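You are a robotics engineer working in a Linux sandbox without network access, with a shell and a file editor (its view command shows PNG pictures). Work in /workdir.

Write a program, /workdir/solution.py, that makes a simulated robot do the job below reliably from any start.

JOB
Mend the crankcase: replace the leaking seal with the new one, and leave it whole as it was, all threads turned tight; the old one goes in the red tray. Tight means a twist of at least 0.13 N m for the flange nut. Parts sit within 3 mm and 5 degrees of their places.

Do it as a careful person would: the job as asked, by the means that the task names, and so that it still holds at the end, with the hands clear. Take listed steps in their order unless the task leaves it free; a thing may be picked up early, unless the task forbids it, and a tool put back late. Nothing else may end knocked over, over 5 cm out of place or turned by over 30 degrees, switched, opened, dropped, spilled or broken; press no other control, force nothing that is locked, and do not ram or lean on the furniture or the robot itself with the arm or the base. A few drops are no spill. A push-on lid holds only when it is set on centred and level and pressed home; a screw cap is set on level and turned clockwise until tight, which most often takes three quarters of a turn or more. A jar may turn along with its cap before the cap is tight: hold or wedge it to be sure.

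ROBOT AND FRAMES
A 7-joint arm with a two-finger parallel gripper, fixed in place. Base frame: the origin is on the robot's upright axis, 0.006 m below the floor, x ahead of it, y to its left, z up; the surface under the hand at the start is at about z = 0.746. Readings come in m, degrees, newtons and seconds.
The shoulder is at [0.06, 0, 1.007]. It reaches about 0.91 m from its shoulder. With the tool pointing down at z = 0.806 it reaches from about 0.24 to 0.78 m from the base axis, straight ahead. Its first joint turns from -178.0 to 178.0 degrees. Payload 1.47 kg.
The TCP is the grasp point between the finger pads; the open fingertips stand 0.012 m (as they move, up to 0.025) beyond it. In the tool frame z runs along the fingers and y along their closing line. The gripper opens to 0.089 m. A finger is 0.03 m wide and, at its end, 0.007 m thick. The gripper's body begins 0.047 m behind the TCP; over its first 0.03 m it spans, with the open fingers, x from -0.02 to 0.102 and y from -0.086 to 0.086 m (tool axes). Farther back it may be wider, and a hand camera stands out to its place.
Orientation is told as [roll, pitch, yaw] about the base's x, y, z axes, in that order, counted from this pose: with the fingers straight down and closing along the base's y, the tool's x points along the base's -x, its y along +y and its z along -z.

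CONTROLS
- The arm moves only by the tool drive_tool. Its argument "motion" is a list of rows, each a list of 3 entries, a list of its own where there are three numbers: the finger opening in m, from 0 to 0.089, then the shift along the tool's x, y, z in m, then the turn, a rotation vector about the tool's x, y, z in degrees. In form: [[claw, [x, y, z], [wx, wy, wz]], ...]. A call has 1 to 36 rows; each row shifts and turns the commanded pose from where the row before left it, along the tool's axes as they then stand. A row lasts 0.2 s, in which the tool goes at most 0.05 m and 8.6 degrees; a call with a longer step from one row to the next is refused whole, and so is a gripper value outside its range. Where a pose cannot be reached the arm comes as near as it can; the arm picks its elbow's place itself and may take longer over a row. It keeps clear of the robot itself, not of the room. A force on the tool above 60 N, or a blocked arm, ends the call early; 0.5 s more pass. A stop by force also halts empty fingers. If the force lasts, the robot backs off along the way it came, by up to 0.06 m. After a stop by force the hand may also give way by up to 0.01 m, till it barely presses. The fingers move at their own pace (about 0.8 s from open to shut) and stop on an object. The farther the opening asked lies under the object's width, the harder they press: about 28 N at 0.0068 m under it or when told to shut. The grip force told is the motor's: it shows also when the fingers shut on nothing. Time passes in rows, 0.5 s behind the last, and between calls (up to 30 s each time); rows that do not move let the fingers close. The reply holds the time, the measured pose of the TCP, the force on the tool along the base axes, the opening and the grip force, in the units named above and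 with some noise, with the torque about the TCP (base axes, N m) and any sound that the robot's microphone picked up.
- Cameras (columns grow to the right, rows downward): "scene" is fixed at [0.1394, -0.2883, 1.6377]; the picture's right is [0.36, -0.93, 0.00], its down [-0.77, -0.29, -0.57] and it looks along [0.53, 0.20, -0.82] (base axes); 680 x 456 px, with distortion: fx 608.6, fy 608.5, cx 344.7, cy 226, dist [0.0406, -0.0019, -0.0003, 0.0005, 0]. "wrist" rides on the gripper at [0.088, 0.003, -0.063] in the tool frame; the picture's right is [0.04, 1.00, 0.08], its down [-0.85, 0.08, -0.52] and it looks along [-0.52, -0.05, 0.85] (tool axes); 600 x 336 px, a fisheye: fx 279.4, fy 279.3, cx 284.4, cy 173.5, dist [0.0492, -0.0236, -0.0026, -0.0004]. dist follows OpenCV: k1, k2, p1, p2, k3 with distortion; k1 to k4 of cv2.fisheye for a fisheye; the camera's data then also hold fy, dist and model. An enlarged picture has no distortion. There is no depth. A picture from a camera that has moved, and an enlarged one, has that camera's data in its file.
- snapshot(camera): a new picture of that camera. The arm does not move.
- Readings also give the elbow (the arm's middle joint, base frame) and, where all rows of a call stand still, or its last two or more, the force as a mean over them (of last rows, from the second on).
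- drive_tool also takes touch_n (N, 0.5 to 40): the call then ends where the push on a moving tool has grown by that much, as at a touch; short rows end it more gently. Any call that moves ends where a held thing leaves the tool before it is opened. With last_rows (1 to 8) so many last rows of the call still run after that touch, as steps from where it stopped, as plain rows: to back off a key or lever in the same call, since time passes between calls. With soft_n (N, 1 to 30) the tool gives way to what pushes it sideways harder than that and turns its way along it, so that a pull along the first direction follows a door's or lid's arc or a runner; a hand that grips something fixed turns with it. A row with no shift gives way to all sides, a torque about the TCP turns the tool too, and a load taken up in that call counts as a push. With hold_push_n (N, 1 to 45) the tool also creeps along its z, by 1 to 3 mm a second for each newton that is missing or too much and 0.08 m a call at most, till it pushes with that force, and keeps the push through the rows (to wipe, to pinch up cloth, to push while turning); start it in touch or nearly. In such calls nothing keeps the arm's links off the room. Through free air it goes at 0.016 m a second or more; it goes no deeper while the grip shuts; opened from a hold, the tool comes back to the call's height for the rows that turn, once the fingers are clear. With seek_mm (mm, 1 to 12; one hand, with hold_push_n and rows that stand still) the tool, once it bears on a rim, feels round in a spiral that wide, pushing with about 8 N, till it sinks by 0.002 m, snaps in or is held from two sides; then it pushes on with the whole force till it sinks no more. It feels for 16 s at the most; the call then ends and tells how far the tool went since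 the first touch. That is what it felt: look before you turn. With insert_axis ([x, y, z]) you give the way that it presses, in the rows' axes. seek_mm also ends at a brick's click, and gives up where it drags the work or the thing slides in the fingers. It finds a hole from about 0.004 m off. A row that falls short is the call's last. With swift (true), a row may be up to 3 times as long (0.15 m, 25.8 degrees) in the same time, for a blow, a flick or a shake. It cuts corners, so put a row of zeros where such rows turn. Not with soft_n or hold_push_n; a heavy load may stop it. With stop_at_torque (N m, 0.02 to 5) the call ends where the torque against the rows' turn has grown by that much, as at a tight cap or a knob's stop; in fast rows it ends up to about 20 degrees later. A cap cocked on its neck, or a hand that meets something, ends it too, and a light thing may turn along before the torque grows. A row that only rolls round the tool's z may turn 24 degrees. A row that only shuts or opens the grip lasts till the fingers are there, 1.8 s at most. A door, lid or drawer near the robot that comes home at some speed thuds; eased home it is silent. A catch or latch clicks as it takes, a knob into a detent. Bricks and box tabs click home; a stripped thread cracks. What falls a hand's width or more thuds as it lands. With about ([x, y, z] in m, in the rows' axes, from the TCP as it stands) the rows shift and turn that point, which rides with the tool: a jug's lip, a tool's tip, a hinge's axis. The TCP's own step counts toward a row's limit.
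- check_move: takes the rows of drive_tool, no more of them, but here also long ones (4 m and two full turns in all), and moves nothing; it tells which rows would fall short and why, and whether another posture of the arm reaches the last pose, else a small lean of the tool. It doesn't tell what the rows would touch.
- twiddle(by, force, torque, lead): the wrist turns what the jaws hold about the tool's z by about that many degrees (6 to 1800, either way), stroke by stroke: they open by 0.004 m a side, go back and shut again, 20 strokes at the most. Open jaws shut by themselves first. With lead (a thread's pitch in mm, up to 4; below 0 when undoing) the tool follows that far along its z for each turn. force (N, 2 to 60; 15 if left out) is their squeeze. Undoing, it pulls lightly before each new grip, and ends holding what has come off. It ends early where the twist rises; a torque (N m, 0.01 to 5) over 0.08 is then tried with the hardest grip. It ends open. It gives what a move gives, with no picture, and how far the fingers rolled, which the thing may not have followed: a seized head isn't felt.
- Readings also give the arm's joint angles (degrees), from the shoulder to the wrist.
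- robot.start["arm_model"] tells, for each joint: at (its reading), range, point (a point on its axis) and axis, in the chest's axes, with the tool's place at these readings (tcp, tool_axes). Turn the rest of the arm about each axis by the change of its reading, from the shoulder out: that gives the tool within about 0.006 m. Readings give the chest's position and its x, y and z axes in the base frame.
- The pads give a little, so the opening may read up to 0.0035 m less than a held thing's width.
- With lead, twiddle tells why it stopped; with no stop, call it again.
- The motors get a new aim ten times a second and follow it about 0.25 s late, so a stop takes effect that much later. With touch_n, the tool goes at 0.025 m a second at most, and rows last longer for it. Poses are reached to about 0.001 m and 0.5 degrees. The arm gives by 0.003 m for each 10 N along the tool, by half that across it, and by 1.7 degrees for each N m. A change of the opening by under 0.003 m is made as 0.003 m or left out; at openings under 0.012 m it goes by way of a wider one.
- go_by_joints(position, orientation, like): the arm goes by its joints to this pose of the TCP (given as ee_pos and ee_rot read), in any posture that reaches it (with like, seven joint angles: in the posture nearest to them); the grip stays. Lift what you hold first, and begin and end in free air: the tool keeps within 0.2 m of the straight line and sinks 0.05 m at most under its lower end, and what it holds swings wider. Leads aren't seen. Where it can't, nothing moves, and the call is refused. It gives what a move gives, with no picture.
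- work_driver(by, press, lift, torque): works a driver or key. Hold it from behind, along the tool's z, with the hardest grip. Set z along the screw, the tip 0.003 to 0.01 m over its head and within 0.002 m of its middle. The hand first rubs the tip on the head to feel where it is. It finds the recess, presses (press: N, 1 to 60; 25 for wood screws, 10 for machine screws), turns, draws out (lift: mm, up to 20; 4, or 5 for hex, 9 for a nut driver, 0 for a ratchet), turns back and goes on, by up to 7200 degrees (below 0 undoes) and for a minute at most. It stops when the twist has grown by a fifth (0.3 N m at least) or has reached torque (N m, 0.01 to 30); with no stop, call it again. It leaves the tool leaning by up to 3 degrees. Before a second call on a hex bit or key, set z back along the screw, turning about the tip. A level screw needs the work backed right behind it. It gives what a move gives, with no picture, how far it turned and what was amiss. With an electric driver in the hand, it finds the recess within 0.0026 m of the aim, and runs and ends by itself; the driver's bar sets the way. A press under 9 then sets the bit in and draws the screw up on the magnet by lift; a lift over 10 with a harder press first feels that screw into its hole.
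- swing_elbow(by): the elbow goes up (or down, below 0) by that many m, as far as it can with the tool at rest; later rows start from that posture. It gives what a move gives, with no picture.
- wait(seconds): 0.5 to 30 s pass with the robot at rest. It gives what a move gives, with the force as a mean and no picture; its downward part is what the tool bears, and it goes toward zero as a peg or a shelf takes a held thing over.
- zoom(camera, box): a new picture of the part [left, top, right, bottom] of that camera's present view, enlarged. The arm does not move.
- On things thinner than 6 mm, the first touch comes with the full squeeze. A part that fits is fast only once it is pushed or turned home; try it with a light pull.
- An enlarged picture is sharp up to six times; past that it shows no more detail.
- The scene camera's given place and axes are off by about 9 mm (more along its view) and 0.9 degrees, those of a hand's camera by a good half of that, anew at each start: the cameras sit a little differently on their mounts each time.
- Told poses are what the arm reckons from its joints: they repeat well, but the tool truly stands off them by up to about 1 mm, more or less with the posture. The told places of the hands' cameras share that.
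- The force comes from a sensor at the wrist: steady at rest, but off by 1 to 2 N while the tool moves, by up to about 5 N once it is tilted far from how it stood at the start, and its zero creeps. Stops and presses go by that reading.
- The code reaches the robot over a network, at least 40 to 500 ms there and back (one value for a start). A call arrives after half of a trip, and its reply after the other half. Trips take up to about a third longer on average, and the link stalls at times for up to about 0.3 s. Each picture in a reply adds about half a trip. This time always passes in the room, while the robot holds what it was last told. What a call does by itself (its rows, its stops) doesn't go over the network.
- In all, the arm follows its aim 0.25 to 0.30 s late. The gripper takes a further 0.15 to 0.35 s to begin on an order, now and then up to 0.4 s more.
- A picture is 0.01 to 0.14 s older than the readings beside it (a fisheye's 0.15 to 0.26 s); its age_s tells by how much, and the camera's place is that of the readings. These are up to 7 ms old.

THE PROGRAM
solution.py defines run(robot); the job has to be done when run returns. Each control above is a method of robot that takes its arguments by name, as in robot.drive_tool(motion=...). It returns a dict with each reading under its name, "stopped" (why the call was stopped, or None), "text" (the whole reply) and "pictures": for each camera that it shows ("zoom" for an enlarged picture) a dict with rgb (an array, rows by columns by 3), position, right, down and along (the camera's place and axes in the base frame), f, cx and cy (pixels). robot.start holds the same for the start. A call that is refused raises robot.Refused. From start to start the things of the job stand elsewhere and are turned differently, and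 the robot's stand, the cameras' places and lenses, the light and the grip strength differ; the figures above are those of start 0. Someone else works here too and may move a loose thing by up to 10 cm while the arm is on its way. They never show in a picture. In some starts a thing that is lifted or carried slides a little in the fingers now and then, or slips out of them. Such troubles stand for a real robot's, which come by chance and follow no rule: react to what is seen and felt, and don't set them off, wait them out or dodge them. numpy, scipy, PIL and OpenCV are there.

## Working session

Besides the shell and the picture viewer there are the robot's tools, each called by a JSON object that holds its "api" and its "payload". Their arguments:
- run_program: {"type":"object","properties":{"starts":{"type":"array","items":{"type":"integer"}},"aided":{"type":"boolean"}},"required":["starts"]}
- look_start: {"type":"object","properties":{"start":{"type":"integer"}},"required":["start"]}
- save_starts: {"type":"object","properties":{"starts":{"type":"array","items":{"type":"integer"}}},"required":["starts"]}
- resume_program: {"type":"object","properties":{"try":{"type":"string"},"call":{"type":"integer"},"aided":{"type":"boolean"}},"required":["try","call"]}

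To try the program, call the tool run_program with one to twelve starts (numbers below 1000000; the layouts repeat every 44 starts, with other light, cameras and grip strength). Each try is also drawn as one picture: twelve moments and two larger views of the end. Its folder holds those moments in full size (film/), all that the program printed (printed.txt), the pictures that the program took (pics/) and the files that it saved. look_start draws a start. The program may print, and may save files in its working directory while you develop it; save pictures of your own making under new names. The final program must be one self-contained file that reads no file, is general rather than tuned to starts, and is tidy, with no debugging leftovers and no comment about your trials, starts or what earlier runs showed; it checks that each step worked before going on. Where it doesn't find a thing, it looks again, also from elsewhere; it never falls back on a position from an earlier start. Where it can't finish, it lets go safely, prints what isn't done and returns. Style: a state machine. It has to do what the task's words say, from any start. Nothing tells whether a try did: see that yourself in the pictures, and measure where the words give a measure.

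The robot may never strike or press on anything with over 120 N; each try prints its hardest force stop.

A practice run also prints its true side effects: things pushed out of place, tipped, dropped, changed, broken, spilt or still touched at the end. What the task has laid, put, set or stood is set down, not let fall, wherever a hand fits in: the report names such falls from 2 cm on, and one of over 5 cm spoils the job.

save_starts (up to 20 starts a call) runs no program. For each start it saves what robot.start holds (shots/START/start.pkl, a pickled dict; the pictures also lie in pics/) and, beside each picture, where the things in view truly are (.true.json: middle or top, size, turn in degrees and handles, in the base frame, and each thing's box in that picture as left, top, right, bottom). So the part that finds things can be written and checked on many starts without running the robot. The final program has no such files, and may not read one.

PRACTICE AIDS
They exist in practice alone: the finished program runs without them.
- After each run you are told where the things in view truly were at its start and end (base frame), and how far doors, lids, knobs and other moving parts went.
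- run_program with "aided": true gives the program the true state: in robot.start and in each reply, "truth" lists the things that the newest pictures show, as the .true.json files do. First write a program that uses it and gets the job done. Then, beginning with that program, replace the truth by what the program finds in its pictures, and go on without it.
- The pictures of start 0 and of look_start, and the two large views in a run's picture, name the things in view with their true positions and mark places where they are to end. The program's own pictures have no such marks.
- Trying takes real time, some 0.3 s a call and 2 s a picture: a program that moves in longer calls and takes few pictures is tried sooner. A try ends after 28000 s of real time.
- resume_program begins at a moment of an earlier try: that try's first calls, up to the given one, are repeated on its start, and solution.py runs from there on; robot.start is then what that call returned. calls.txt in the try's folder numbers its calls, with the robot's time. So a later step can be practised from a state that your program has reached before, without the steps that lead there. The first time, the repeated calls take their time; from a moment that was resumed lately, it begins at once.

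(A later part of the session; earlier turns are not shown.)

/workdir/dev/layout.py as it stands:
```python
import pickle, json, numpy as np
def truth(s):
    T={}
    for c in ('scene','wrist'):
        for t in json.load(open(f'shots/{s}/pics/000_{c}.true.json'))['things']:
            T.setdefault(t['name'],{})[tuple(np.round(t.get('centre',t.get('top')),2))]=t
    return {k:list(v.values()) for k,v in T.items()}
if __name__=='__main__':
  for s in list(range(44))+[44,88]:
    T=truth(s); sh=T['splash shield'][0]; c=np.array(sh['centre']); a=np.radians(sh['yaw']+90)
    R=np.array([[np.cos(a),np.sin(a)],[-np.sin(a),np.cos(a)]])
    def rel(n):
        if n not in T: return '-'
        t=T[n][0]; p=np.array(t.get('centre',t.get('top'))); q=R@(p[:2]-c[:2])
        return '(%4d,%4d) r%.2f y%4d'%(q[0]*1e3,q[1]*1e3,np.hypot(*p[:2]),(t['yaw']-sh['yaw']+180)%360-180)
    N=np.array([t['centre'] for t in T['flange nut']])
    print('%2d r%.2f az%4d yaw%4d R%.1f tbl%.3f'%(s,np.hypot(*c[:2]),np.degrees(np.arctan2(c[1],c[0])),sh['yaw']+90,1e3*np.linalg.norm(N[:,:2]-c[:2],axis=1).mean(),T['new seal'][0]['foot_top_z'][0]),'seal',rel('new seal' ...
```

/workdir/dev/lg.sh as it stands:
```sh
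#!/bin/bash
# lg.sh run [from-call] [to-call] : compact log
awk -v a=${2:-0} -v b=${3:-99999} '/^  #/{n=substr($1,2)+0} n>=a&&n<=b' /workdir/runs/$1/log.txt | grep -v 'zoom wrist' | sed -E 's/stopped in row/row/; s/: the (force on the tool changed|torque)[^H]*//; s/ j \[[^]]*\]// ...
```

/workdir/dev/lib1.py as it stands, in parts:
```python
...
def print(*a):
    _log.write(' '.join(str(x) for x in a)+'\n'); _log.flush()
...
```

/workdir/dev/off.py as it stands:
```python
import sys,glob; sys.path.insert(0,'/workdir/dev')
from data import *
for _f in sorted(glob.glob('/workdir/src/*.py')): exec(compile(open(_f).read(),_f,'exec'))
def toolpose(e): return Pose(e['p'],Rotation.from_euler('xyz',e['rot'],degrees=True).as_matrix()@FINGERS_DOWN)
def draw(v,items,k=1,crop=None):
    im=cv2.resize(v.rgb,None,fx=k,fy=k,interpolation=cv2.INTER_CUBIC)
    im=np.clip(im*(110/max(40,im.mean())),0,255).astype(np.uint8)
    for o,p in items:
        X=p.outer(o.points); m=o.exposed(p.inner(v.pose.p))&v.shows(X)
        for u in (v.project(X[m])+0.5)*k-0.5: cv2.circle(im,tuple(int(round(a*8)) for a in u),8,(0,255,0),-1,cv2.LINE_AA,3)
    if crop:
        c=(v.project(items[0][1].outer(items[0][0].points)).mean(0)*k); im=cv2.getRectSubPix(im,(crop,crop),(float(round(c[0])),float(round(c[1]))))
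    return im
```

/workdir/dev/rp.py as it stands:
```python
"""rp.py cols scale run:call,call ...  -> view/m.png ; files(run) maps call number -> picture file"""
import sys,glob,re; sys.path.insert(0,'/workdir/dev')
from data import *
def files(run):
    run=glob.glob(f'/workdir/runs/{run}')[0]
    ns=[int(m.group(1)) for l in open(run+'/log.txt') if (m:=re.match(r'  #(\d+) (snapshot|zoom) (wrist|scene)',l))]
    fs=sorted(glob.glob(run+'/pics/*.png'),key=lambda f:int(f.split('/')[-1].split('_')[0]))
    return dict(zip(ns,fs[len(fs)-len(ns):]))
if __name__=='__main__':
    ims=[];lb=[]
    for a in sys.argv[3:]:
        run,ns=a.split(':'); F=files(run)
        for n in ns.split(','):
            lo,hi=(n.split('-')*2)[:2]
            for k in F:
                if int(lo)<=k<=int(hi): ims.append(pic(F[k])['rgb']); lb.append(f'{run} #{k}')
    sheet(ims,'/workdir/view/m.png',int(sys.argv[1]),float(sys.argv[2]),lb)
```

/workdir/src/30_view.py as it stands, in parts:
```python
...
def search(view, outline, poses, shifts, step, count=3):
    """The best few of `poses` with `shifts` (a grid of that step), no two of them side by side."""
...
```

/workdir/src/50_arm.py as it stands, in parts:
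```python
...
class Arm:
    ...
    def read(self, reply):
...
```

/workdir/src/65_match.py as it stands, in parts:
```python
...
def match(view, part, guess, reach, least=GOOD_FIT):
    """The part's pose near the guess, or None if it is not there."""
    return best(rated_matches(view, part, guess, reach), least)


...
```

View /workdir/view/m.png

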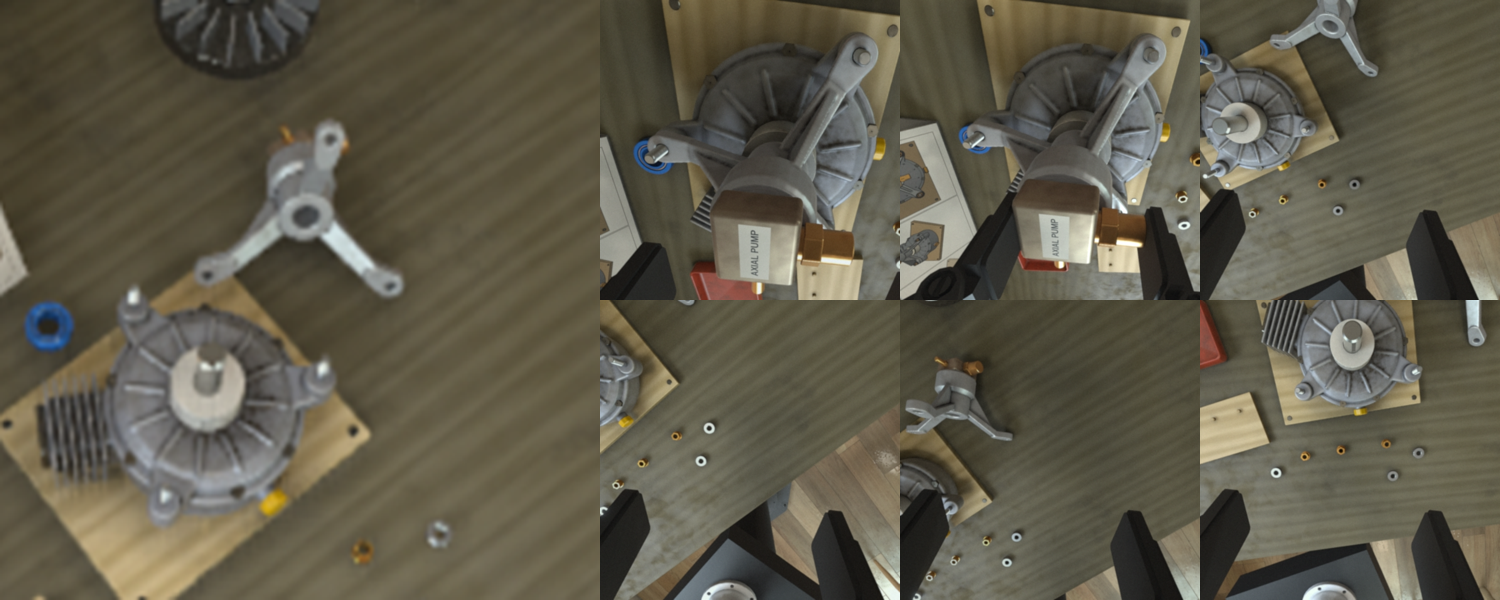

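```bash
cd /workdir; cat dev/wrap.py; echo ------; cat dev/inject.py; echo ------; cat dev/inject_nut.py; echo -----; cat dev/live.py; ls dev; grep -h "LYING" runs/028_*/log.txt runs/030_*/log.txt | cut -c1-160 | wc -l; grep  "LYING" runs/028_*/log.txt runs/030_*/log.txt | grep -v "nut\|spacer" | cut -c1-220
```

```text
# ================= dev wrapper (not part of the final program)
import pickle as _pk, zlib as _zl, io as _io, json as _js, base64 as _b64, time as _tm, traceback as _tb, os as _os
_LOG=open('log.txt','w')
def _log(*a): _LOG.write(' '.join(str(x) for x in a)+'\n'); _LOG.flush()
def _r(v,k=1): return np.round(np.asarray(v,float),k).tolist()
class _Robot:
    def __init__(s,r,n): s._r=r; s.start=r.start; s.Refused=r.Refused; s.n=n; s.truth=[]; s.clock=0
    def __getattr__(s,name):
        def call(**kw):
            s.n+=1
            try: rep=getattr(s._r,name)(**kw)
            except s.Refused as e: _log('  #%d'%s.n,name,'REFUSED',e); raise
            if 'ee_pos' in rep:
                s.clock=rep['clock']
                _log('  #%d'%s.n,'t%.0f'%rep['clock'],name[:5],len(kw.get('motion',[])),{k[:5]:v for k,v in kw.items() if k not in('motion','position','orientation','like')} or '',_r(np.array(rep['ee_pos'])*1e3),rep['ee_rot'],'F',rep['contact_force'],'T',rep['ft_torque'][2],'w',round(rep['width']*1e3,1),rep['gripper_force'],'j',_r(rep['joint angles'][2::2],0),('STOP '+rep['stopped'][:110]) if rep['stopped'] else '',('HEARD '+str(rep['heard'])) if rep.get('heard') else '')
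            else:
                s.truth=rep.get('truth') or []
                for p in rep['pictures'].values(): p['call']=s.n
                _log('  #%d'%s.n,name,kw.get('camera'))
            return rep
        return call
_NAMES={'nut':'flange nut','spacer':'steel spacer','pump':'three-legged pump'}
def _true(part,pose):
    ts=[t for t in _RB.truth if t['name']==_NAMES.get(part.name,part.name)]
    if not ts or pose is None: return ''
    t=min(ts,key=lambda t:flat_distance(t['centre'],pose.p))
    return 'true %s foot %s tilt %s yaw %s'%(_r(np.array(t['centre'][:2])*1e3,0),t['foot_top_z'][0],t['tilt'],t['yaw'])
_be=best; _last=[0]
def best(rated,*a):
    rated=list(rated); _last[0]=sorted((round(float(r[0]),2) for r in rated),reverse=True)[:1]; return _be(rated,*a)
_ma=match_anywhere
def match_anywhere(view,part,*a):
    t=_tm.time(); r=sorted(_ma(view,part,*a),key=lambda r:-r[0])
    _log('    anywhere',part.name,[(round(float(s),2),_r(p.p*1e3,0)) for s,p in r[:3]],_true(part,r[0][1] if r else part.pose),'(%.1fs)'%(_tm.time()-t)); return r
_mp=match_on_post
def match_on_post(view,part):
    p=_mp(view,part); _log('    on_post',part.name,_last[0],p and _r((p.p-part.seat.p)*1e3),_true(part,part.seat)); return p
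_m=match
def match(view,part,guess,reach,*a,**k):
    t=_tm.time(); p=_m(view,part,guess,reach,*a,**k)
    _log('    match',part.name,'score',_last[0],'guess',_r(guess.p*1e3),'->',p and (_r(p.p*1e3),round(p.yaw,1),round(p.tilt)),_true(part,p or guess),'(%.1fs)'%(_tm.time()-t)); return p
_ml=match_lying
def match_lying(view,part,reach):
    t=_tm.time(); guess=part.pose; p=_ml(view,part,reach)
    _log('    match',part.name,'score',_last[0],'guess',_r(guess.p*1e3),'->',p and (_r(p.p*1e3),round(p.yaw,1),round(p.tilt)),'' if part.kind is part.proper else 'SIDE' if part.kind.period==360 else 'DOWN',_true(part,p or guess),'(%.1fs)'%(_tm.time()-t)); return p
_mh=match_held
def match_held(view,part):
    t=_tm.time(); hold=part.hold; p=_mh(view,part)
    _log('    held',part.name,'score',_last[0],'d',p and (_r((p.outer(part.outline.points)-hold.outer(part.outline.points)).mean(0)*1e3,2),_r(turn_vector(p.R@hold.R.T))),p and _r((view.tool@p).p*1e3),_true(part,view.tool@hold),'(%.1fs)'%(_tm.time()-t)); return p
_ls=least_squares
def least_squares(f,x,**k):
    r=_ls(f,x,**k)
    if len(x)==10: _log('    BA',_r(r.x,2),'res',_r(np.linalg.norm(r.fun[:-10].reshape(-1,3),axis=1)*0.2,2),'sd',_r(np.sqrt(np.diag(np.linalg.pinv(r.jac.T@r.jac))),2))
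    return r
_G=globals()
class _P(_pk.Pickler):
    def persistent_id(s,o):
        if isinstance(o,_Robot): return '_RB'
        if isinstance(o,State): return 'State.'+o.name
        if isinstance(o,Kind) and o.fallen: return 'FALLEN_NUTS[%d]'%FALLEN_NUTS.index(o)
        if isinstance(o,Kind): return [k for k,v in _G.items() if v is o][0]
        if isinstance(o,type) and _G.get(o.__name__) is o and o.__name__ in ('Pose','Outline','Part','Bench','Arm','Eyes','Repair','View','Tray'): return o.__name__
class _U(_pk.Unpickler):
    def persistent_load(s,k): return eval(k,_G)
def _refresh(job):
    B=job.bench
    if not B: return
    N=Bench(B.case,B.scale)
    for o,n in zip(B.parts,N.parts):
        keep={k:v for k,v in vars(o).items() if k in('pose','hold','fast','seat','thread','laid')}; kind=o.kind
        vars(o).update({**vars(n),**keep}); o.lie_as(kind)
    for k,v in vars(N).items(): vars(B).setdefault(k,v)
    vars(job).setdefault('visited',[])
def run(robot):
    global _RB
    _RB=_Robot(robot,_RESUME_CALL); _os.makedirs('st',exist_ok=True)
    job=_U(_io.BytesIO(_zl.decompress(_b64.b64decode(_RESUME)))).load() if _RESUME else Repair(_RB)
    job.eyes.lens=dict(job.eyes.lens,rgb=np.zeros_like(job.eyes.lens['rgb']))
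    t0=_tm.time(); states={}; nt=0
    try:
        _refresh(job); _PATCH(job)
        while job.state is not State.DONE:
            b=_io.BytesIO(); _P(b).dump(job); states.setdefault(_RB.n,_zl.compress(b.getvalue()))
            _log('STATE',job.state.name,job.part and job.part.name,job.goal and job.goal.name,'call',_RB.n,'t',_RB.clock,'real %.0f'%(_tm.time()-t0))
            if _UNTIL(job): break
            s=job.state; k=len(job.troubles); job.state=job.step()
            if len(job.troubles)>k:
                _log('TROUBLE',job.troubles[-1]); nt+=1
                if nt<4: print('trouble',_RB.n,s.name,job.troubles[-1][:80])
            if s is State.MEASURE and job.bench:
                d=job.eyes; _log('  mount',_r((d.mount.p-d.told_mount.p)*1e3,2),_r(turn_vector(d.mount.R@d.told_mount.R.T),2),'case',_r(job.bench.case.p*1e3),round(job.bench.case.yaw,2),'scale',round(job.bench.scale,4))
            if s is State.SURVEY:
                B=job.bench; _log('  survey',[(p and (_r(B.case.inner(p.p)*1e3,0),round(wrap(p.yaw-B.case.yaw)))) for p in (B.leaflet,B.tray,B.new_seal.pose)])
    except Exception:
        _log(_tb.format_exc()); print(_tb.format_exc()[-300:])
    import resource; _log('MEM',resource.getrusage(0).ru_maxrss//1024)
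    _pk.dump(states,open('states.pkl','wb'))
------
import random
_G['_drops']={}
_drive=Arm.drive
def _where(job,part):
    found=[]
    for cam in ('scene','wrist'):
        job.robot.snapshot(camera=cam); found+=[t for t in _RB.truth if t['name']==_NAMES.get(part.name,part.name)]
    others=[o for o in job.bench.parts if o.proper is part.proper and o is not part]
    found=[t for t in found if all(flat_distance(t['centre'],o.pose.p)>0.006 for o in others)]
    return found[0] if found else None
_G['_where']=_where
def drive(s,rows,_drive=_drive,job=job,random=random,**stops):
    part=job.part; key=(id(part),job.goal)
    if part and part.hold and job.state.name in('PARK','FIT','DISCARD') and len(rows)>10 and not stops and _drops.get(key,0)<1 and random.random()<(0.7 if part.proper is NUT else RATE):
        _drops[key]=_drops.get(key,0)+1
        k=random.randrange(len(rows)); wide=min(WIDEST,part.width+0.005)
        _drive(s,rows[:k]+[[wide,*r[1:]] for r in rows[k:k+2]]); _drive(s,[[s.claw,STILL,STILL]]*2); s.aim=s.pose
        t=_where(job,part); p=(s.pose@part.hold).p; B=job.bench
        _log('DROP',part.name,job.goal.name,'from',_r(B.case.inner(p)*1e3,0),'to',t and (_r(B.case.inner(t['centre'])*1e3,0),'tilt',t['tilt'],'moved',round(flat_distance(t['centre'],p)*1e3)))
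        raise Trouble('injected drop')
    return _drive(s,rows,**stops)
Arm.drive=drive
------
import random
_G['_tips']={}
_park=Repair.park
def park(s,_park=_park,random=random):
    part=s.part
    if part.proper is NUT and not part.kind.fallen and _tips.setdefault(id(part),int(part is not s.bench.nuts[0] and random.random()<0.7))<1:
        _tips[id(part)]+=1
        spot=s.bench.free_spot(part); lean=random.choice([62,66,70]); h=random.choice([0.025,0.03,0.045])
        s.carry(Pose(spot+UP*0.2,hand_axes(outward(spot))))
        tool=Pose(spot,hand_axes(outward(spot)+random.choice([-100,100]),lean))
        tool=s.bench.raised(tool.shifted(UP*h-tool.R@part.hold.p),0.022)
        s.travel(tool); s.let_go()
        s.robot.snapshot(camera='wrist'); _log('DROP',lean,h,[(t['centre'],t['tilt']) for t in _RB.truth if t['name']=='flange nut' and flat_distance(t['centre'],spot)<0.1])
        s.raise_elbow(s.arm.aim)
        return State.LOCATE
    return _park(s)
Repair.park=park
-----
"""offline access to dev runs: job(run,call) -> nearest earlier pickled state; vw(run,call) -> View"""
import sys; sys.path.insert(0,'/workdir/dev')
import off; from off import *
from rp import files
import pickle,zlib,io,re
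class _U(pickle.Unpickler):
    def persistent_load(s,k): return None if k=='_RB' else eval(k,vars(off))
def job(run,call):
    st=pickle.load(open(f'/workdir/runs/{run}/states.pkl','rb')); k=max(n for n in st if n<=call)
    return _U(io.BytesIO(zlib.decompress(st[k]))).load()
def width_at(run,call):
    w=0.089
    for l in open(f'/workdir/runs/{run}/log.txt'):
        m=re.match(r'  #(\d+) t.* w (\S+) ',l)
        if m and int(m.group(1))<=call: w=float(m.group(2))/1e3
    return w
def vw(run,call,j=None):
    j=j or job(run,call); j.arm.width=width_at(run,call); f=files(run)[call]
    return View(pic(f)) if 'scene' in f else j.eyes.from_hand(pic(f))
def looks(run,name,kinds=('match','held')):
    """(call, kind, score, line) of the logged looks at a part"""
    n=0
    for l in open(f'/workdir/runs/{run}/log.txt'):
        if m:=re.match(r'  #(\d+)',l): n=int(m.group(1))
        if (m:=re.match(r'    (match|held) (.*) score \[?([-\d.]+)',l)) and m.group(2)==name and m.group(1) in kinds: yield n,m.group(1),float(m.group(3)),l
build.py
cal1.py
data.py
dims.py
ed.py
final_v1.py
inject.py
inject_nut.py
inject_skip.py
j3.py
layout.py
lg.sh
lib0.py
lib1.py
live.py
mont.py
off.py
ortho.py
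regress.py
rp.py
story.py
sum.py
survey.py
survey.txt
t_any.py
t_any2.py
t_bare.py
t_brass.py
t_err.py
t_low.py
t_nut.py
t_oval.py
t_reach.py
t_reach2.py
t_sp.py
t_spot.py
t_tray.py
thr.py
tq.py
wrap.py
13
runs/028_start83/log.txt:LYING 312 leaking seal {'name': 'leaking seal', 'centre': [0.516, 0.038, 0.754], 'size': [0.04, 0.04, 0.014], 'yaw': -53.0, 'tilt': 155, 'foot_top_z': [0.736, 0.772]}
runs/028_start83/log.txt:LYING 314 leaking seal {'name': 'leaking seal', 'centre': [0.516, 0.038, 0.754], 'size': [0.04, 0.04, 0.014], 'yaw': -53.0, 'tilt': 155, 'foot_top_z': [0.736, 0.772]}
runs/028_start83/log.txt:LYING 316 leaking seal {'name': 'leaking seal', 'centre': [0.516, 0.038, 0.754], 'size': [0.04, 0.04, 0.014], 'yaw': -53.0, 'tilt': 155, 'foot_top_z': [0.736, 0.772]}
runs/028_start85/log.txt:LYING 310 leaking seal {'name': 'leaking seal', 'centre': [0.643, 0.058, 0.761], 'size': [0.038, 0.038, 0.013], 'yaw': 98.0, 'tilt': 161, 'foot_top_z': [0.746, 0.776]}
runs/028_start85/log.txt:LYING 312 leaking seal {'name': 'leaking seal', 'centre': [0.643, 0.058, 0.761], 'size': [0.038, 0.038, 0.013], 'yaw': 98.0, 'tilt': 161, 'foot_top_z': [0.746, 0.776]}
runs/028_start85/log.txt:LYING 314 leaking seal {'name': 'leaking seal', 'centre': [0.643, 0.058, 0.761], 'size': [0.038, 0.038, 0.013], 'yaw': 98.0, 'tilt': 161, 'foot_top_z': [0.746, 0.776]}
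```

```bash
cd /workdir && grep  "^DROP" runs/028_*/log.txt runs/030_*/log.txt | sed 's/runs\///; s/\/log.txt:DROP//; s/\.0//g' | awk '{print}' | grep -v "'tilt', [0-3]," | cut -c1-150; echo; grep -h "^DROP" runs/028_*/log.txt runs/030_*/log.txt | awk '{print $2}' | sort | uniq -c
```

```text
028_start78 nut PARK from [-148, -56, 127] to None
028_start79 nut PARK from [-69, 1, 196] to ([-41, -24, 76], 'tilt', 93, 'moved', 37)
028_start79 nut PARK from [-58, -78, 118] to None
028_start81 nut PARK from [-86, 72, 119] to ([70, -261, -734], 'tilt', 180, 'moved', 368)
028_start83 nut PARK from [-152, 94, 67] to ([-159, 110, 7], 'tilt', 103, 'moved', 17)
028_start83 nut PARK from [-83, -61, 118] to ([-299, -174, 7], 'tilt', 97, 'moved', 244)
028_start83 leaking seal DISCARD from [22, 71, 156] to ([-28, 182, 14], 'tilt', 155, 'moved', 123)
028_start83 new seal FIT from [-1, 1, 151] to ([-826, -400, -709], 'tilt', 91, 'moved', 918)
028_start84 nut PARK from [25, 9, 188] to ([71, 1, 88], 'tilt', 11, 'moved', 46)
028_start85 nut PARK from [-87, 71, 112] to ([-61, 61, 17], 'tilt', 101, 'moved', 28)
028_start85 leaking seal DISCARD from [-14, 215, 171] to ([-38, 170, 12], 'tilt', 161, 'moved', 51)
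030_start104 leaking seal DISCARD from [-0, 1, 148] to ([-2, 4, 133], 'tilt', 38, 'moved', 4)
030_start105 nut PARK from [-79, 89, 119] to ([-134, 124, 7], 'tilt', 101, 'moved', 65)
030_start105 spacer PARK from [89, -139, 114] to ([84, -152, 4], 'tilt', 180, 'moved', 14)
030_start106 splash shield PARK from [-220, 147, 151] to ([-181, 247, 18], 'tilt', 168, 'moved', 107)
030_start108 nut PARK from [-158, 27, 125] to ([-158, 31, 7], 'tilt', 93, 'moved', 4)
030_start109 nut PARK from [-88, -64, 118] to None
030_start109 spacer PARK from [89, -78, 141] to None
030_start110 nut PARK from [-119, -149, 72] to ([-102, -167, 8], 'tilt', 97, 'moved', 24)
030_start110 new seal FIT from [1, 0, 155] to ([149, 78, 13], 'tilt', 19, 'moved', 167)
030_start111 nut PARK from [90, -139, 128] to ([121, -228, 7], 'tilt', 97, 'moved', 94)
030_start111 spacer FIT from [-121, -150, 74] to ([-118, -170, 4], 'tilt', 180, 'moved', 20)
030_start112 nut PARK from [92, 0, 134] to None
030_start113 nut PARK from [90, -140, 114] to None
030_start113 splash shield PARK from [-6, 212, 151] to ([8, 151, 20], 'tilt', 164, 'moved', 62)

      6 leaking
      4 new
     36 nut
      3 pump
     11 spacer
      5 splash
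```

```bash
cd /workdir && cat > dev/slips.py <<'E'
import glob,re,sys
n=0
for d in sorted(glob.glob('/workdir/runs/02[3-9]_*')+glob.glob('/workdir/runs/03*')):
    try: L=open(d+'/log.txt').read().splitlines()
    except: continue
    st=''; n+=1
    for i,l in enumerate(L):
        if l.startswith('STATE'): st=l; si=i
        if 'left the tool' in l and not st.startswith('STATE GRIP'):
            prev=[x for x in L[:i] if re.match(r'  #\d+ t',x)][-1]
            f=lambda x:(re.search(r't(\d+)',x).group(1),re.search(r'\[[-\d., ]+\]',x).group(0))
            print(d[14:],st[6:].split(' call')[0],f(prev),f(l),l.split()[3],'thud' if 'thud' in l else '')
print(n)
E
python3 dev/slips.py
```

```text
023_start44 FIT nut FIT ('1268', '[389.6, -149.8, 785.2]') ('1269', '[388.7, -149.6, 873.6]') 36 
023_start47 PARK nut PARK ('685', '[416.8, -121.4, 784.0]') ('687', '[417.2, -121.4, 773.8]') 16 
023_start47 FIT splash shield FIT ('962', '[370.9, 125.8, 779.2]') ('966', '[556.8, -49.1, 915.9]') 23 
023_start55 FIT new seal FIT ('806', '[586.6, 101.6, 914.7]') ('810', '[587.0, 102.6, 880.9]') 29 
024_start44 PRESS new seal FIT ('828', '[618.9, -191.1, 856.9]') ('829', '[610.6, -190.7, 899.8]') 6 
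025_start60 PARK spacer PARK ('650', '[589.8, 21.1, 862.5]') ('654', '[411.0, 217.6, 905.8]') 21 thud
025_start60 FIT pump FIT ('883', '[518.4, -180.8, 851.6]') ('884', '[519.1, -181.3, 855.5]') 23 
025_start66 FIT new seal FIT ('849', '[547.7, -288.7, 924.0]') ('851', '[547.7, -290.0, 909.2]') 31 
025_start67 LIFT new seal FIT ('797', '[676.1, -244.2, 776.0]') ('798', '[676.0, -244.2, 787.6]') 3 
025_start69 FIT new seal FIT ('976', '[553.4, -79.1, 916.7]') ('978', '[553.4, -78.6, 902.7]') 30 
026_start75 LIFT leaking seal DISCARD ('808', '[641.6, -204.3, 852.0]') ('812', '[641.3, -203.8, 920.8]') 14 
028_start76 LOCATE nut PARK ('312', '[478.2, 86.6, 921.5]') ('319', '[512.9, 85.1, 813.4]') 9 
028_start76 RECOVER nut PARK ('328', '[513.1, 84.9, 812.9]') ('330', '[512.9, 84.3, 812.8]') 2 
028_start79 LOCATE nut PARK ('604', '[562.8, 9.5, 835.0]') ('607', '[561.8, 8.7, 823.8]') 5 
028_start79 LOCATE nut PARK ('609', '[561.8, 8.6, 823.8]') ('610', '[561.7, 8.8, 824.3]') 5 
029_start100 PARK spacer PARK ('702', '[408.8, -311.0, 832.4]') ('703', '[328.2, -212.9, 818.3]') 12 
029_start100 FIT new seal FIT ('942', '[540.9, -173.7, 899.8]') ('947', '[541.6, -173.9, 887.9]') 36 
029_start103 PARK nut PARK ('297', '[446.5, -119.6, 788.6]') ('300', '[446.4, -119.8, 777.1]') 16 
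029_start103 LIFT pump PARK ('786', '[574.7, -169.1, 916.9]') ('789', '[575.2, -169.5, 960.7]') 14 
029_start103 FIT spacer FIT ('1062', '[410.8, -17.3, 780.5]') ('1063', '[411.3, -16.9, 881.9]') 16 
029_start74 LIFT new seal FIT ('819', '[333.1, 205.0, 771.5]') ('820', '[333.1, 205.6, 783.0]') 3 
029_start82 FIT new seal FIT ('772', '[525.3, -242.7, 920.8]') ('775', '[524.6, -241.1, 914.8]') 36 
029_start93 LIFT leaking seal DISCARD ('787', '[650.2, -29.8, 840.4]') ('789', '[649.6, -29.3, 875.1]') 14 
029_start93 FIT spacer FIT ('981', '[426.3, -125.0, 777.0]') ('984', '[560.3, -111.9, 879.4]') 16 thud
029_start94 FIT nut FIT ('1544', '[469.2, -83.1, 770.1]') ('1547', '[494.1, -203.2, 869.5]') 21 
029_start97 PARK nut PARK ('268', '[463.4, -216.4, 834.9]') ('273', '[428.7, -37.5, 780.7]') 26 
030_start104 PARK spacer PARK ('742', '[588.4, 21.3, 862.1]') ('746', '[419.7, -11.3, 821.9]') 21 thud
030_start112 PARK spacer PARK ('780', '[576.4, 199.0, 870.0]') ('783', '[422.7, 115.9, 877.7]') 22 thud
030_start112 DISCARD leaking seal DISCARD ('961', '[656.1, 435.9, 785.7]') ('965', '[656.4, 436.5, 765.3]') 16 
033_start115 FIT new seal FIT ('1133', '[369.5, -470.0, 902.4]') ('1138', '[368.8, -469.4, 890.4]') 36 
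033_start115 FIT pump FIT ('1249', '[71.5, -510.1, 853.9]') ('1251', '[72.1, -510.4, 980.1]') 23 
033_start120 FIT new seal FIT ('1067', '[608.7, 104.1, 891.2]') ('1070', '[608.8, 104.0, 866.3]') 23 
033_start121 PARK nut PARK ('371', '[450.1, -100.7, 946.3]') ('376', '[450.0, -116.8, 915.4]') 36 thud
033_start123 PARK nut PARK ('293', '[455.9, 79.1, 935.1]') ('299', '[464.0, 58.8, 894.9]') 36 thud
033_start123 PARK splash shield PARK ('850', '[608.0, 104.4, 908.8]') ('855', '[371.0, 196.3, 830.3]') 28 thud
80
```

```bash
cd /workdir && for r in 030_start106 030_start113 030_start110 030_start104 028_start83 028_start85; do echo == $r; awk '/^  #/{n=$1} /(match|anywhere|on_post|LYING).*(shield|seal).*(tilt 1[0-9]+|tilt 38|tilt.: 1[0-9][0-9])/{print n, substr($0,1,190)}' runs/$r/log.txt | head -4; done; cat dev/rp.py dev/off.py | head -60
```

```text
== 030_start106
#228     anywhere splash shield [(0.73, [426.0, 196.0, 733.0])] true [427.0, 201.0] foot 0.732 tilt 168 yaw 34.0 (1.7s)
#230     match splash shield score [0.44] guess [426.1, 196.2, 733.4] -> None  true [427.0, 201.0] foot 0.732 tilt 168 yaw 34.0 (0.2s)
#233     anywhere splash shield [] true [427.0, 201.0] foot 0.732 tilt 168 yaw 34.0 (1.1s)
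#236     anywhere splash shield [] true [427.0, 201.0] foot 0.732 tilt 168 yaw 34.0 (1.4s)
== 030_start113
#269     anywhere splash shield [(0.96, [560.0, 72.0, 745.0])] true [561.0, 72.0] foot 0.745 tilt 164 yaw 80.0 (1.1s)
#271     match splash shield score [0.41] guess [559.9, 71.5, 745.4] -> None  true [561.0, 72.0] foot 0.745 tilt 164 yaw 80.0 (0.4s)
#273     anywhere splash shield [] true [561.0, 72.0] foot 0.745 tilt 164 yaw 80.0 (1.1s)
#275     anywhere splash shield [(0.57, [560.0, 66.0, 745.0])] true [561.0, 72.0] foot 0.745 tilt 164 yaw 80.0 (0.6s)
== 030_start110
== 030_start104
#254     on_post leaking seal [0.57] [1.8, 3.7, -1.0] true [614.0, 108.0] foot 0.842 tilt 38 yaw -93.0
#256     match leaking seal score [0.4] guess [618.9, 107.9, 802.5] -> None true [614.0, 108.0] foot 0.842 tilt 38 yaw -93.0 (0.1s)
#258     on_post leaking seal [0.5] None true [614.0, 108.0] foot 0.842 tilt 38 yaw -93.0
#260     anywhere leaking seal [(0.5, [546.0, 183.0, 743.0]), (0.47, [727.0, 125.0, 731.0])] true [614.0, 108.0] foot 0.842 tilt 38 yaw -93.0 (0.6s)
== 028_start83
#308     match leaking seal score [0.1] guess [575.0, -69.5, 789.9] -> None true [516.0, 38.0] foot 0.736 tilt 155 yaw -53.0 (0.2s)
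#312 LYING 312 leaking seal {'name': 'leaking seal', 'centre': [0.516, 0.038, 0.754], 'size': [0.04, 0.04, 0.014], 'yaw': -53.0, 'tilt': 155, 'foot_top_z': [0.736, 0.772]}
#314 LYING 314 leaking seal {'name': 'leaking seal', 'centre': [0.516, 0.038, 0.754], 'size': [0.04, 0.04, 0.014], 'yaw': -53.0, 'tilt': 155, 'foot_top_z': [0.736, 0.772]}
#316 LYING 316 leaking seal {'name': 'leaking seal', 'centre': [0.516, 0.038, 0.754], 'size': [0.04, 0.04, 0.014], 'yaw': -53.0, 'tilt': 155, 'foot_top_z': [0.736, 0.772]}
== 028_start85
#306     match leaking seal score [0.1] guess [671.6, 100.3, 749.0] -> None true [643.0, 58.0] foot 0.746 tilt 161 yaw 98.0 (0.2s)
#310 LYING 310 leaking seal {'name': 'leaking seal', 'centre': [0.643, 0.058, 0.761], 'size': [0.038, 0.038, 0.013], 'yaw': 98.0, 'tilt': 161, 'foot_top_z': [0.746, 0.776]}
#312 LYING 312 leaking seal {'name': 'leaking seal', 'centre': [0.643, 0.058, 0.761], 'size': [0.038, 0.038, 0.013], 'yaw': 98.0, 'tilt': 161, 'foot_top_z': [0.746, 0.776]}
#314 LYING 314 leaking seal {'name': 'leaking seal', 'centre': [0.643, 0.058, 0.761], 'size': [0.038, 0.038, 0.013], 'yaw': 98.0, 'tilt': 161, 'foot_top_z': [0.746, 0.776]}
"""rp.py cols scale run:call,call ...  -> view/m.png ; files(run) maps call number -> picture file"""
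import sys,glob,re; sys.path.insert(0,'/workdir/dev')
from data import *
def files(run):
    run=glob.glob(f'/workdir/runs/{run}')[0]
    ns=[int(m.group(1)) for l in open(run+'/log.txt') if (m:=re.match(r'  #(\d+) (snapshot|zoom) (wrist|scene)',l))]
    fs=sorted(glob.glob(run+'/pics/*.png'),key=lambda f:int(f.split('/')[-1].split('_')[0]))
    return dict(zip(ns,fs[len(fs)-len(ns):]))
if __name__=='__main__':
    ims=[];lb=[]
    for a in sys.argv[3:]:
        run,ns=a.split(':'); F=files(run)
        for n in ns.split(','):
            lo,hi=(n.split('-')*2)[:2]
            for k in F:
                if int(lo)<=k<=int(hi): ims.append(pic(F[k])['rgb']); lb.append(f'{run} #{k}')
    sheet(ims,'/workdir/view/m.png',int(sys.argv[1]),float(sys.argv[2]),lb)
import sys,glob; sys.path.insert(0,'/workdir/dev')
from data import *
for _f in sorted(glob.glob('/workdir/src/*.py')): exec(compile(open(_f).read(),_f,'exec'))
def toolpose(e): return Pose(e['p'],Rotation.from_euler('xyz',e['rot'],degrees=True).as_matrix()@FINGERS_DOWN)
def draw(v,items,k=1,crop=None):
    im=cv2.resize(v.rgb,None,fx=k,fy=k,interpolation=cv2.INTER_CUBIC)
    im=np.clip(im*(110/max(40,im.mean())),0,255).astype(np.uint8)
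    for o,p in items:
        X=p.outer(o.points); m=o.exposed(p.inner(v.pose.p))&v.shows(X)
        for u in (v.project(X[m])+0.5)*k-0.5: cv2.circle(im,tuple(int(round(a*8)) for a in u),8,(0,255,0),-1,cv2.LINE_AA,3)
    if crop:
        c=(v.project(items[0][1].outer(items[0][0].points)).mean(0)*k); im=cv2.getRectSubPix(im,(crop,crop),(float(round(c[0])),float(round(c[1]))))
    return im
```

```bash
cd /workdir && python3 dev/rp.py 4 0.6 030_start106:228,230 030_start113:269,271 030_start104:254 028_start83:312-314 028_start85:312-312
```

```text
(no output)
```

View /workdir/view/m.png

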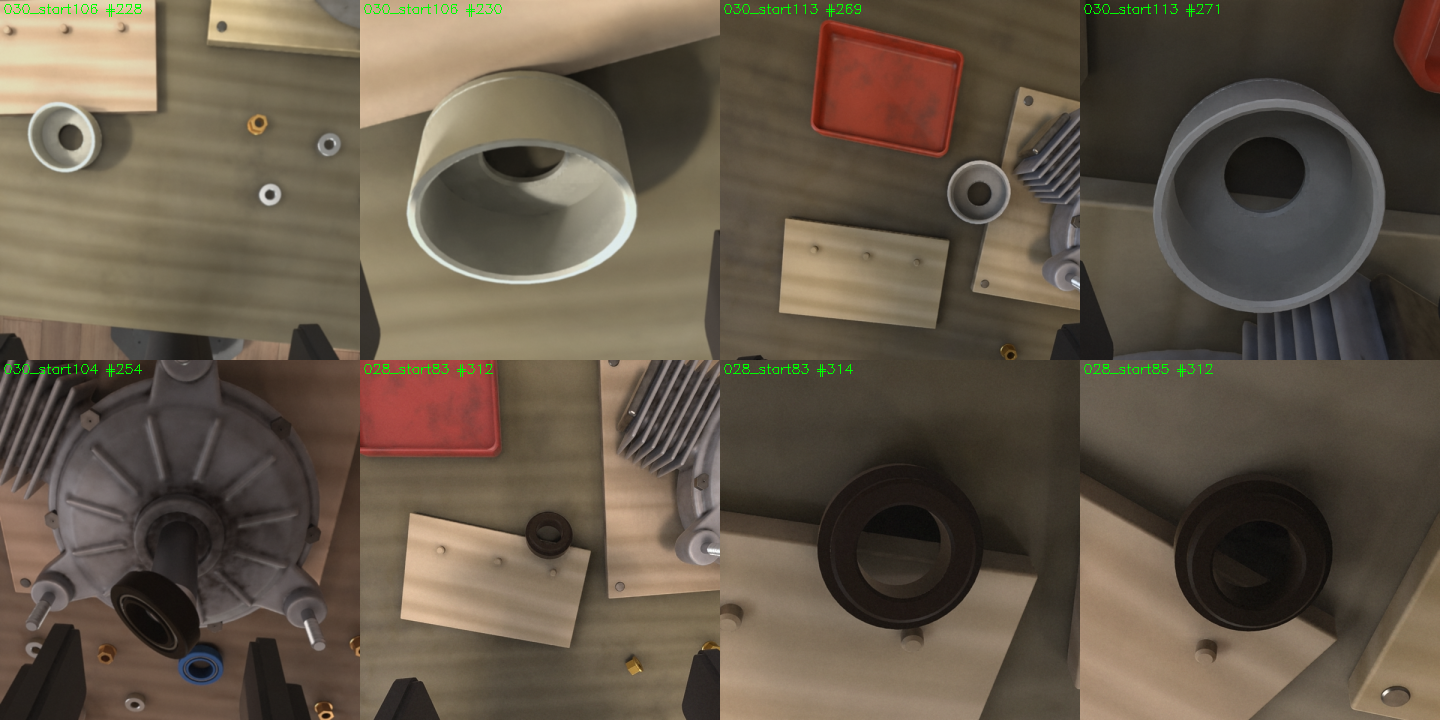

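```bash
cd /workdir && cat dev/inject_skip.py; cat dev/dims.py; cat dev/data.py; dev/lg.sh 033_start114 212 232
```

```text
_search=Repair.search
def search(s,_search=_search):
    part=s.part; t=_where(s,part)
    if t is None or t['tilt']<15 and t['centre'][2]>0.7:
        try: return _search(s)
        except Trouble: _log('SEARCH FAILED')
        t=_where(s,part)
    if t:
        part.pose=upright(at_height(t['centre'],t['foot_top_z'][0]))
        c=np.array(t['centre'])
        if c[2]>0.7:
            for side,h in((0,0.26),(0,0.15),(90,0.15)):
                tool=s.eyes.overhead(c+UP*h,outward(c)+side) if h>0.2 else Pose(c+UP*0.06,hand_axes(outward(c)+side))
                if in_reach(tool) and s.bench.clearance(tool.outer(hand_points(WIDEST)),0.005,part)>0.003:
                    s.travel(tool,WIDEST); s.eyes.close_up(c+grid(0.115 if h>0.2 else 0.03,0.01),0.01)
                    _log('LYING',_RB.n,part.name,t)
    _log('SKIPPED',part.name)
    s.plan=[st for st in s.plan if st[0] is not part]
    return State.NEXT_STEP
Repair.search=search
from off import *
from layout import truth
COR={1:np.array([3.19,1.04,-5.3,0.3,0.04,-0.02]),8:np.array([-4.11,6.88,1.7,-0.07,0.09,-0.05])}
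def setup(st):
    es=[e for e in load(f'runs/009_start{st}') if e['tag'].startswith('cal')]
    ms=[toolpose(e).inverse()@told_pose(pic(e)) for e in es]
    told=Pose(np.mean([m.p for m in ms],0),Rotation.from_matrix([m.R for m in ms]).mean().as_matrix())
    T=truth(st); N=np.array([t['centre'] for t in T['flange nut']]); c=N.mean(0); s=np.linalg.norm(N-c,axis=1).mean()/0.0885
    return told,s,upright(at_height(c,c[2]-0.09655*s),T['splash shield'][0]['yaw']+90)
S={st:setup(st) for st in COR}
def get(run,n):
    st=int(run.split('start')[1]); e=[e for e in load('runs/'+run) if int(e['file'].split('/')[-1][:3])==n][0]
    p=pic(e); told=S[st][0]; tool=told_pose(p)@told.inverse()
    v=View(p,tool@told.nudged(COR[st]),tool,e['w']); v.e=e; v.s=S[st][1]; v.case=S[st][2]; return v
def rect(v,pose,z,half,k=10,step=5):
    a=np.arange(-half*k,half*k+1)/k; y,x=np.meshgrid(-a,a,indexing='ij')
    im=sample(v.rgb,v.project(pose.outer(np.stack([x,y,0*x+z],-1)*MM*v.s))).copy()
    im=np.clip(im*(120/max(30,im.mean())),0,255).astype(np.uint8)
    for gx in range(-(half//step)*step,half+1,step):
        for gy in range(-(half//step)*step,half+1,step): cv2.circle(im,(int((gx+half)*k),int((gy+half)*k)),2 if gx==0==gy else 1,(255,0,0) if gx==0 or gy==0 else (0,255,0),-1)
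    return im
def profile(v,pose,z,rmax,arc=(0,360)):
    r=np.arange(1,rmax,0.05); a=np.radians(np.arange(*arc,2.0))
    X=pose.outer(np.stack([r[:,None]*np.cos(a),r[:,None]*np.sin(a),np.full((len(r),len(a)),z)],-1)*MM*v.s)
    c=sample(v.channels(1.0),v.project(X)); g=np.linalg.norm(np.gradient(c,axis=0),axis=-1)*v.shows(X); g=ndimage.gaussian_filter1d(g.mean(1),1.5)*20
    return [(round(float(r[i]),2),round(float(g[i]),2)) for i in range(1,len(r)-1) if g[i]>g[i-1] and g[i]>=g[i+1] and g[i]>0.25*g.max()]
if __name__=='__main__':
    for name,R,H,L in (('steel spacer',9.5,7.5,[('011_start1',62),('011_start1',117),('011_start8',62),('011_start8',118),('011_start1',46),('011_start8',46)]),
        ('flange nut',4.15,10.6,[('011_start1',40),('011_start1',97),('011_start8',40)]),
        ('splash shield',27.5,24,[('012_start1',218),('011_start1',200),('011_start8',202)]),
        ('leaking seal',19.5,13.5,[('012_start1',224),('012_start1',257)]),('new seal',19.5,13.5,[('013_start1',267),('013_start1',279),('016_start1',328)])):
        for run,n in L:
            v=get(run,n); ts=[t for t in v.e['truth'] if t['name']==name]; t=min(ts,key=lambda t:np.linalg.norm(v.project(np.array(t['centre']))-300))
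            g=np.array(t['centre'])-UP*H/2*MM*v.s; O=Outline([ring(R,H,count=90)]).scaled(v.s)
            q=search(v,O,[upright(g)],0.002,0.0004)
            sc=1
            for reach in (10,6,4):
                E=Edges(v,O.scaled(sc),q,reach); x=least_squares(lambda x:E.misses(v,q.shifted(np.r_[x[:2],0]*MM),1+x[2]/100),np.zeros(3),loss='soft_l1').x; q=q.shifted(np.r_[x[:2],0]*MM); sc*=1+x[2]/100
            b=bearing(v.pose.p-q.p)
            print(name,run,n,'off',np.round(v.tool.R.T@(q.p-g)*1e3,1)[:2],'R',round(R*sc,2),profile(v,q,H,R*1.15 if R>5 else 9),'| z0',profile(v,q,0,R*1.15 if R>5 else 10,(b-60,b+60))[-3:])
import json, glob, cv2, numpy as np
def load(run):
    idx=[json.loads(l) for l in open(f'{run}/index.jsonl')]
    fs=sorted((f for f in glob.glob(f'{run}/pics/*.png')),key=lambda f:int(f.split('/')[-1].split('_')[0]))
    fs=fs[len(fs)-len(idx):]
    for e,f in zip(idx,fs): e['file']=f
    return idx
def pic(e):
    f=e['file'] if isinstance(e,dict) else e
    p={k:(np.array(v,float) if isinstance(v,list) else v) for k,v in json.load(open(f[:-4]+'.json')).items()}
    p['rgb']=cv2.imread(f)[:,:,::-1].copy(); return p
def sheet(ims,out,n=4,k=0.5,labels=None):
    ims=[cv2.resize(i,None,fx=k,fy=k,interpolation=cv2.INTER_AREA) for i in ims]
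    H=max(i.shape[0] for i in ims); W=max(i.shape[1] for i in ims); cells=[]
    for j,i in enumerate(ims):
        c=np.zeros((H,W,3),np.uint8); c[:i.shape[0],:i.shape[1]]=i[:,:,::-1]
        if labels: cv2.putText(c,str(labels[j]),(3,13),0,0.45,(0,255,0),1)
        cells.append(c)
    while len(cells)%n: cells.append(np.zeros((H,W,3),np.uint8))
    cv2.imwrite(out,np.vstack([np.hstack(cells[j:j+n]) for j in range(0,len(cells),n)]))
if __name__=='__main__':
    import sys,re
    n=int(sys.argv[1]); k=float(sys.argv[2]); pat=sys.argv[3]
    es=[e for r in sys.argv[4:] for e in load(r) if re.search(pat,e['tag'])]
    sheet([pic(e)['rgb'] for e in es],'view/m.png',n,k,[e['file'].split('/')[-1].split('_')[0]+' '+e['tag'] for e in es])
 #212 t788 16 {'touch': 9} [507.6,-261.4,848.7] [0.2,0.2,105.0] F [-0.2,-0.2,-2.9] T 0.02 w 62.8 28.0 STOP row 14
 #213 t790 2 [507.5,-261.3,848.7] [0.2,0.2,105.0] F [-0.3,-0.5,-0.1] T 0.01 w 88.4 0.1
 #214 t792 4 [507.1,-261.4,881.5] [0.2,0.2,105.0] F [-0.5,-0.4,-0.2] T 0.01 w 88.4 0.0
STATE LOCATE pump PARK call 214 t 791.6
 #215 t793 3 [507.1,-261.4,881.3] [0.2,0.2,105.0] F [-0.4,-0.4,-0.3] T 0.01 w 88.4 0.0
 match pump score [0.93] guess [519.8,-258.1,741.1] -> ([519.3,-258.2,741.1],15.0,0) true [541.0,-253.0] foot 0.741 tilt 0 yaw -75.0
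STATE NEXT_STEP pump PARK call 216 t 793.1
STATE LOCATE splash shield PARK call 216 t 793.1
 #217 t800 22 [599.1,5.7,904.7] [0.4,0.1,-177.5] F [-0.3,-0.2,0.4] T 0.01 w 70.4 0.0
 match splash shield score [0.93] guess [599.0,5.5,808.1] -> ([599.5,5.4,808.1],2.5,0) true [599.0,5.0] foot 0.808 tilt 0 yaw -87.0
STATE GRIP splash shield PARK call 218 t 800.3
 #219 t802 3 [599.2,5.6,904.8] [-0.3,0.1,-177.5] F [-0.2,-0.1,0.2] T 0.01 w 70.4 0.1
 #220 t806 14 {'touch': 7} [599.1,5.1,837.5] [-0.3,0.1,-177.5] F [-0.1,-0.5,0.1] T 0.01 w 70.4 0.2
 #221 t808 2 [599.3,5.3,837.8] [0.0,-0.2,-177.5] F [-0.4,-0.1,-0.2] T 0.01 w 54.4 27.3
 match splash shield score [0.71] guess [599.5,5.4,808.1] -> ([599.6,5.1,808.1],2.5,0) true [599.0,5.0] foot 0.808 tilt 0 yaw -87.0
STATE LIFT splash shield PARK call 222 t 808.2
 #223 t813 15 {'touch': 40} [599.1,5.5,911.3] [0.0,-0.2,-177.5] F [-0.3,0.0,-0.4] T 0.01 w 54.4 27.5
STATE PARK splash shield PARK call 223 t 812.6
 #224 t820 30 [352.8,201.5,788.4] [-0.1,-0.2,-165.0] F [-0.3,-0.2,-0.1] T 0.01 w 54.4 27.2
 held splash shield score [0.91] d ([0.0,-0.17,0.03],[-0.1,-0.4,0.0]) [353.3,201.4,758.8] true [353.0,201.0] foot 0.758 tilt 0 yaw -75.0
 #226 t824 15 {'touch': 3.5} [353.7,201.3,771.3] [-0.1,-0.2,-165.0] F [-0.1,-0.3,-0.1] T 0.0 w 54.4 27.1 STOP row 11
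 #227 t826 2 [353.6,201.3,771.3] [-0.1,-0.2,-165.0] F [-0.2,-0.2,-0.2] T 0.01 w 69.6 0.1
 #228 t827 4 [352.8,201.4,807.9] [-0.1,-0.2,-165.0] F [-0.4,-0.4,-0.2] T 0.01 w 69.6 0.1
STATE LOCATE splash shield PARK call 228 t 827.1
 #229 t829 3 [353.5,201.0,807.8] [0.3,0.1,-165.0] F [-0.3,-0.1,-0.2] T 0.01 w 69.6 0.0
 match splash shield score [0.96] guess [353.6,201.4,741.1] -> ([353.7,201.3,741.1],15.0,0) true [354.0,201.0] foot 0.741 tilt 0 yaw -75.0
STATE NEXT_STEP splash shield PARK call 230 t 828.8
STATE LOCATE leaking seal DISCARD call 230 t 828.8
 #231 t835 23 [598.9,5.8,909.1] [-0.1,0.1,-177.3] F [-0.2,-0.5,-0.2] T 0.01 w 51.6 0.0
 match leaking seal score [0.9] guess [599.0,5.5,814.3] -> ([599.7,5.2,814.3],2.5,0) true [599.0,5.0] foot 0.814 tilt 0 yaw -87.0
STATE GRIP leaking seal DISCARD call 232 t 834.9
```

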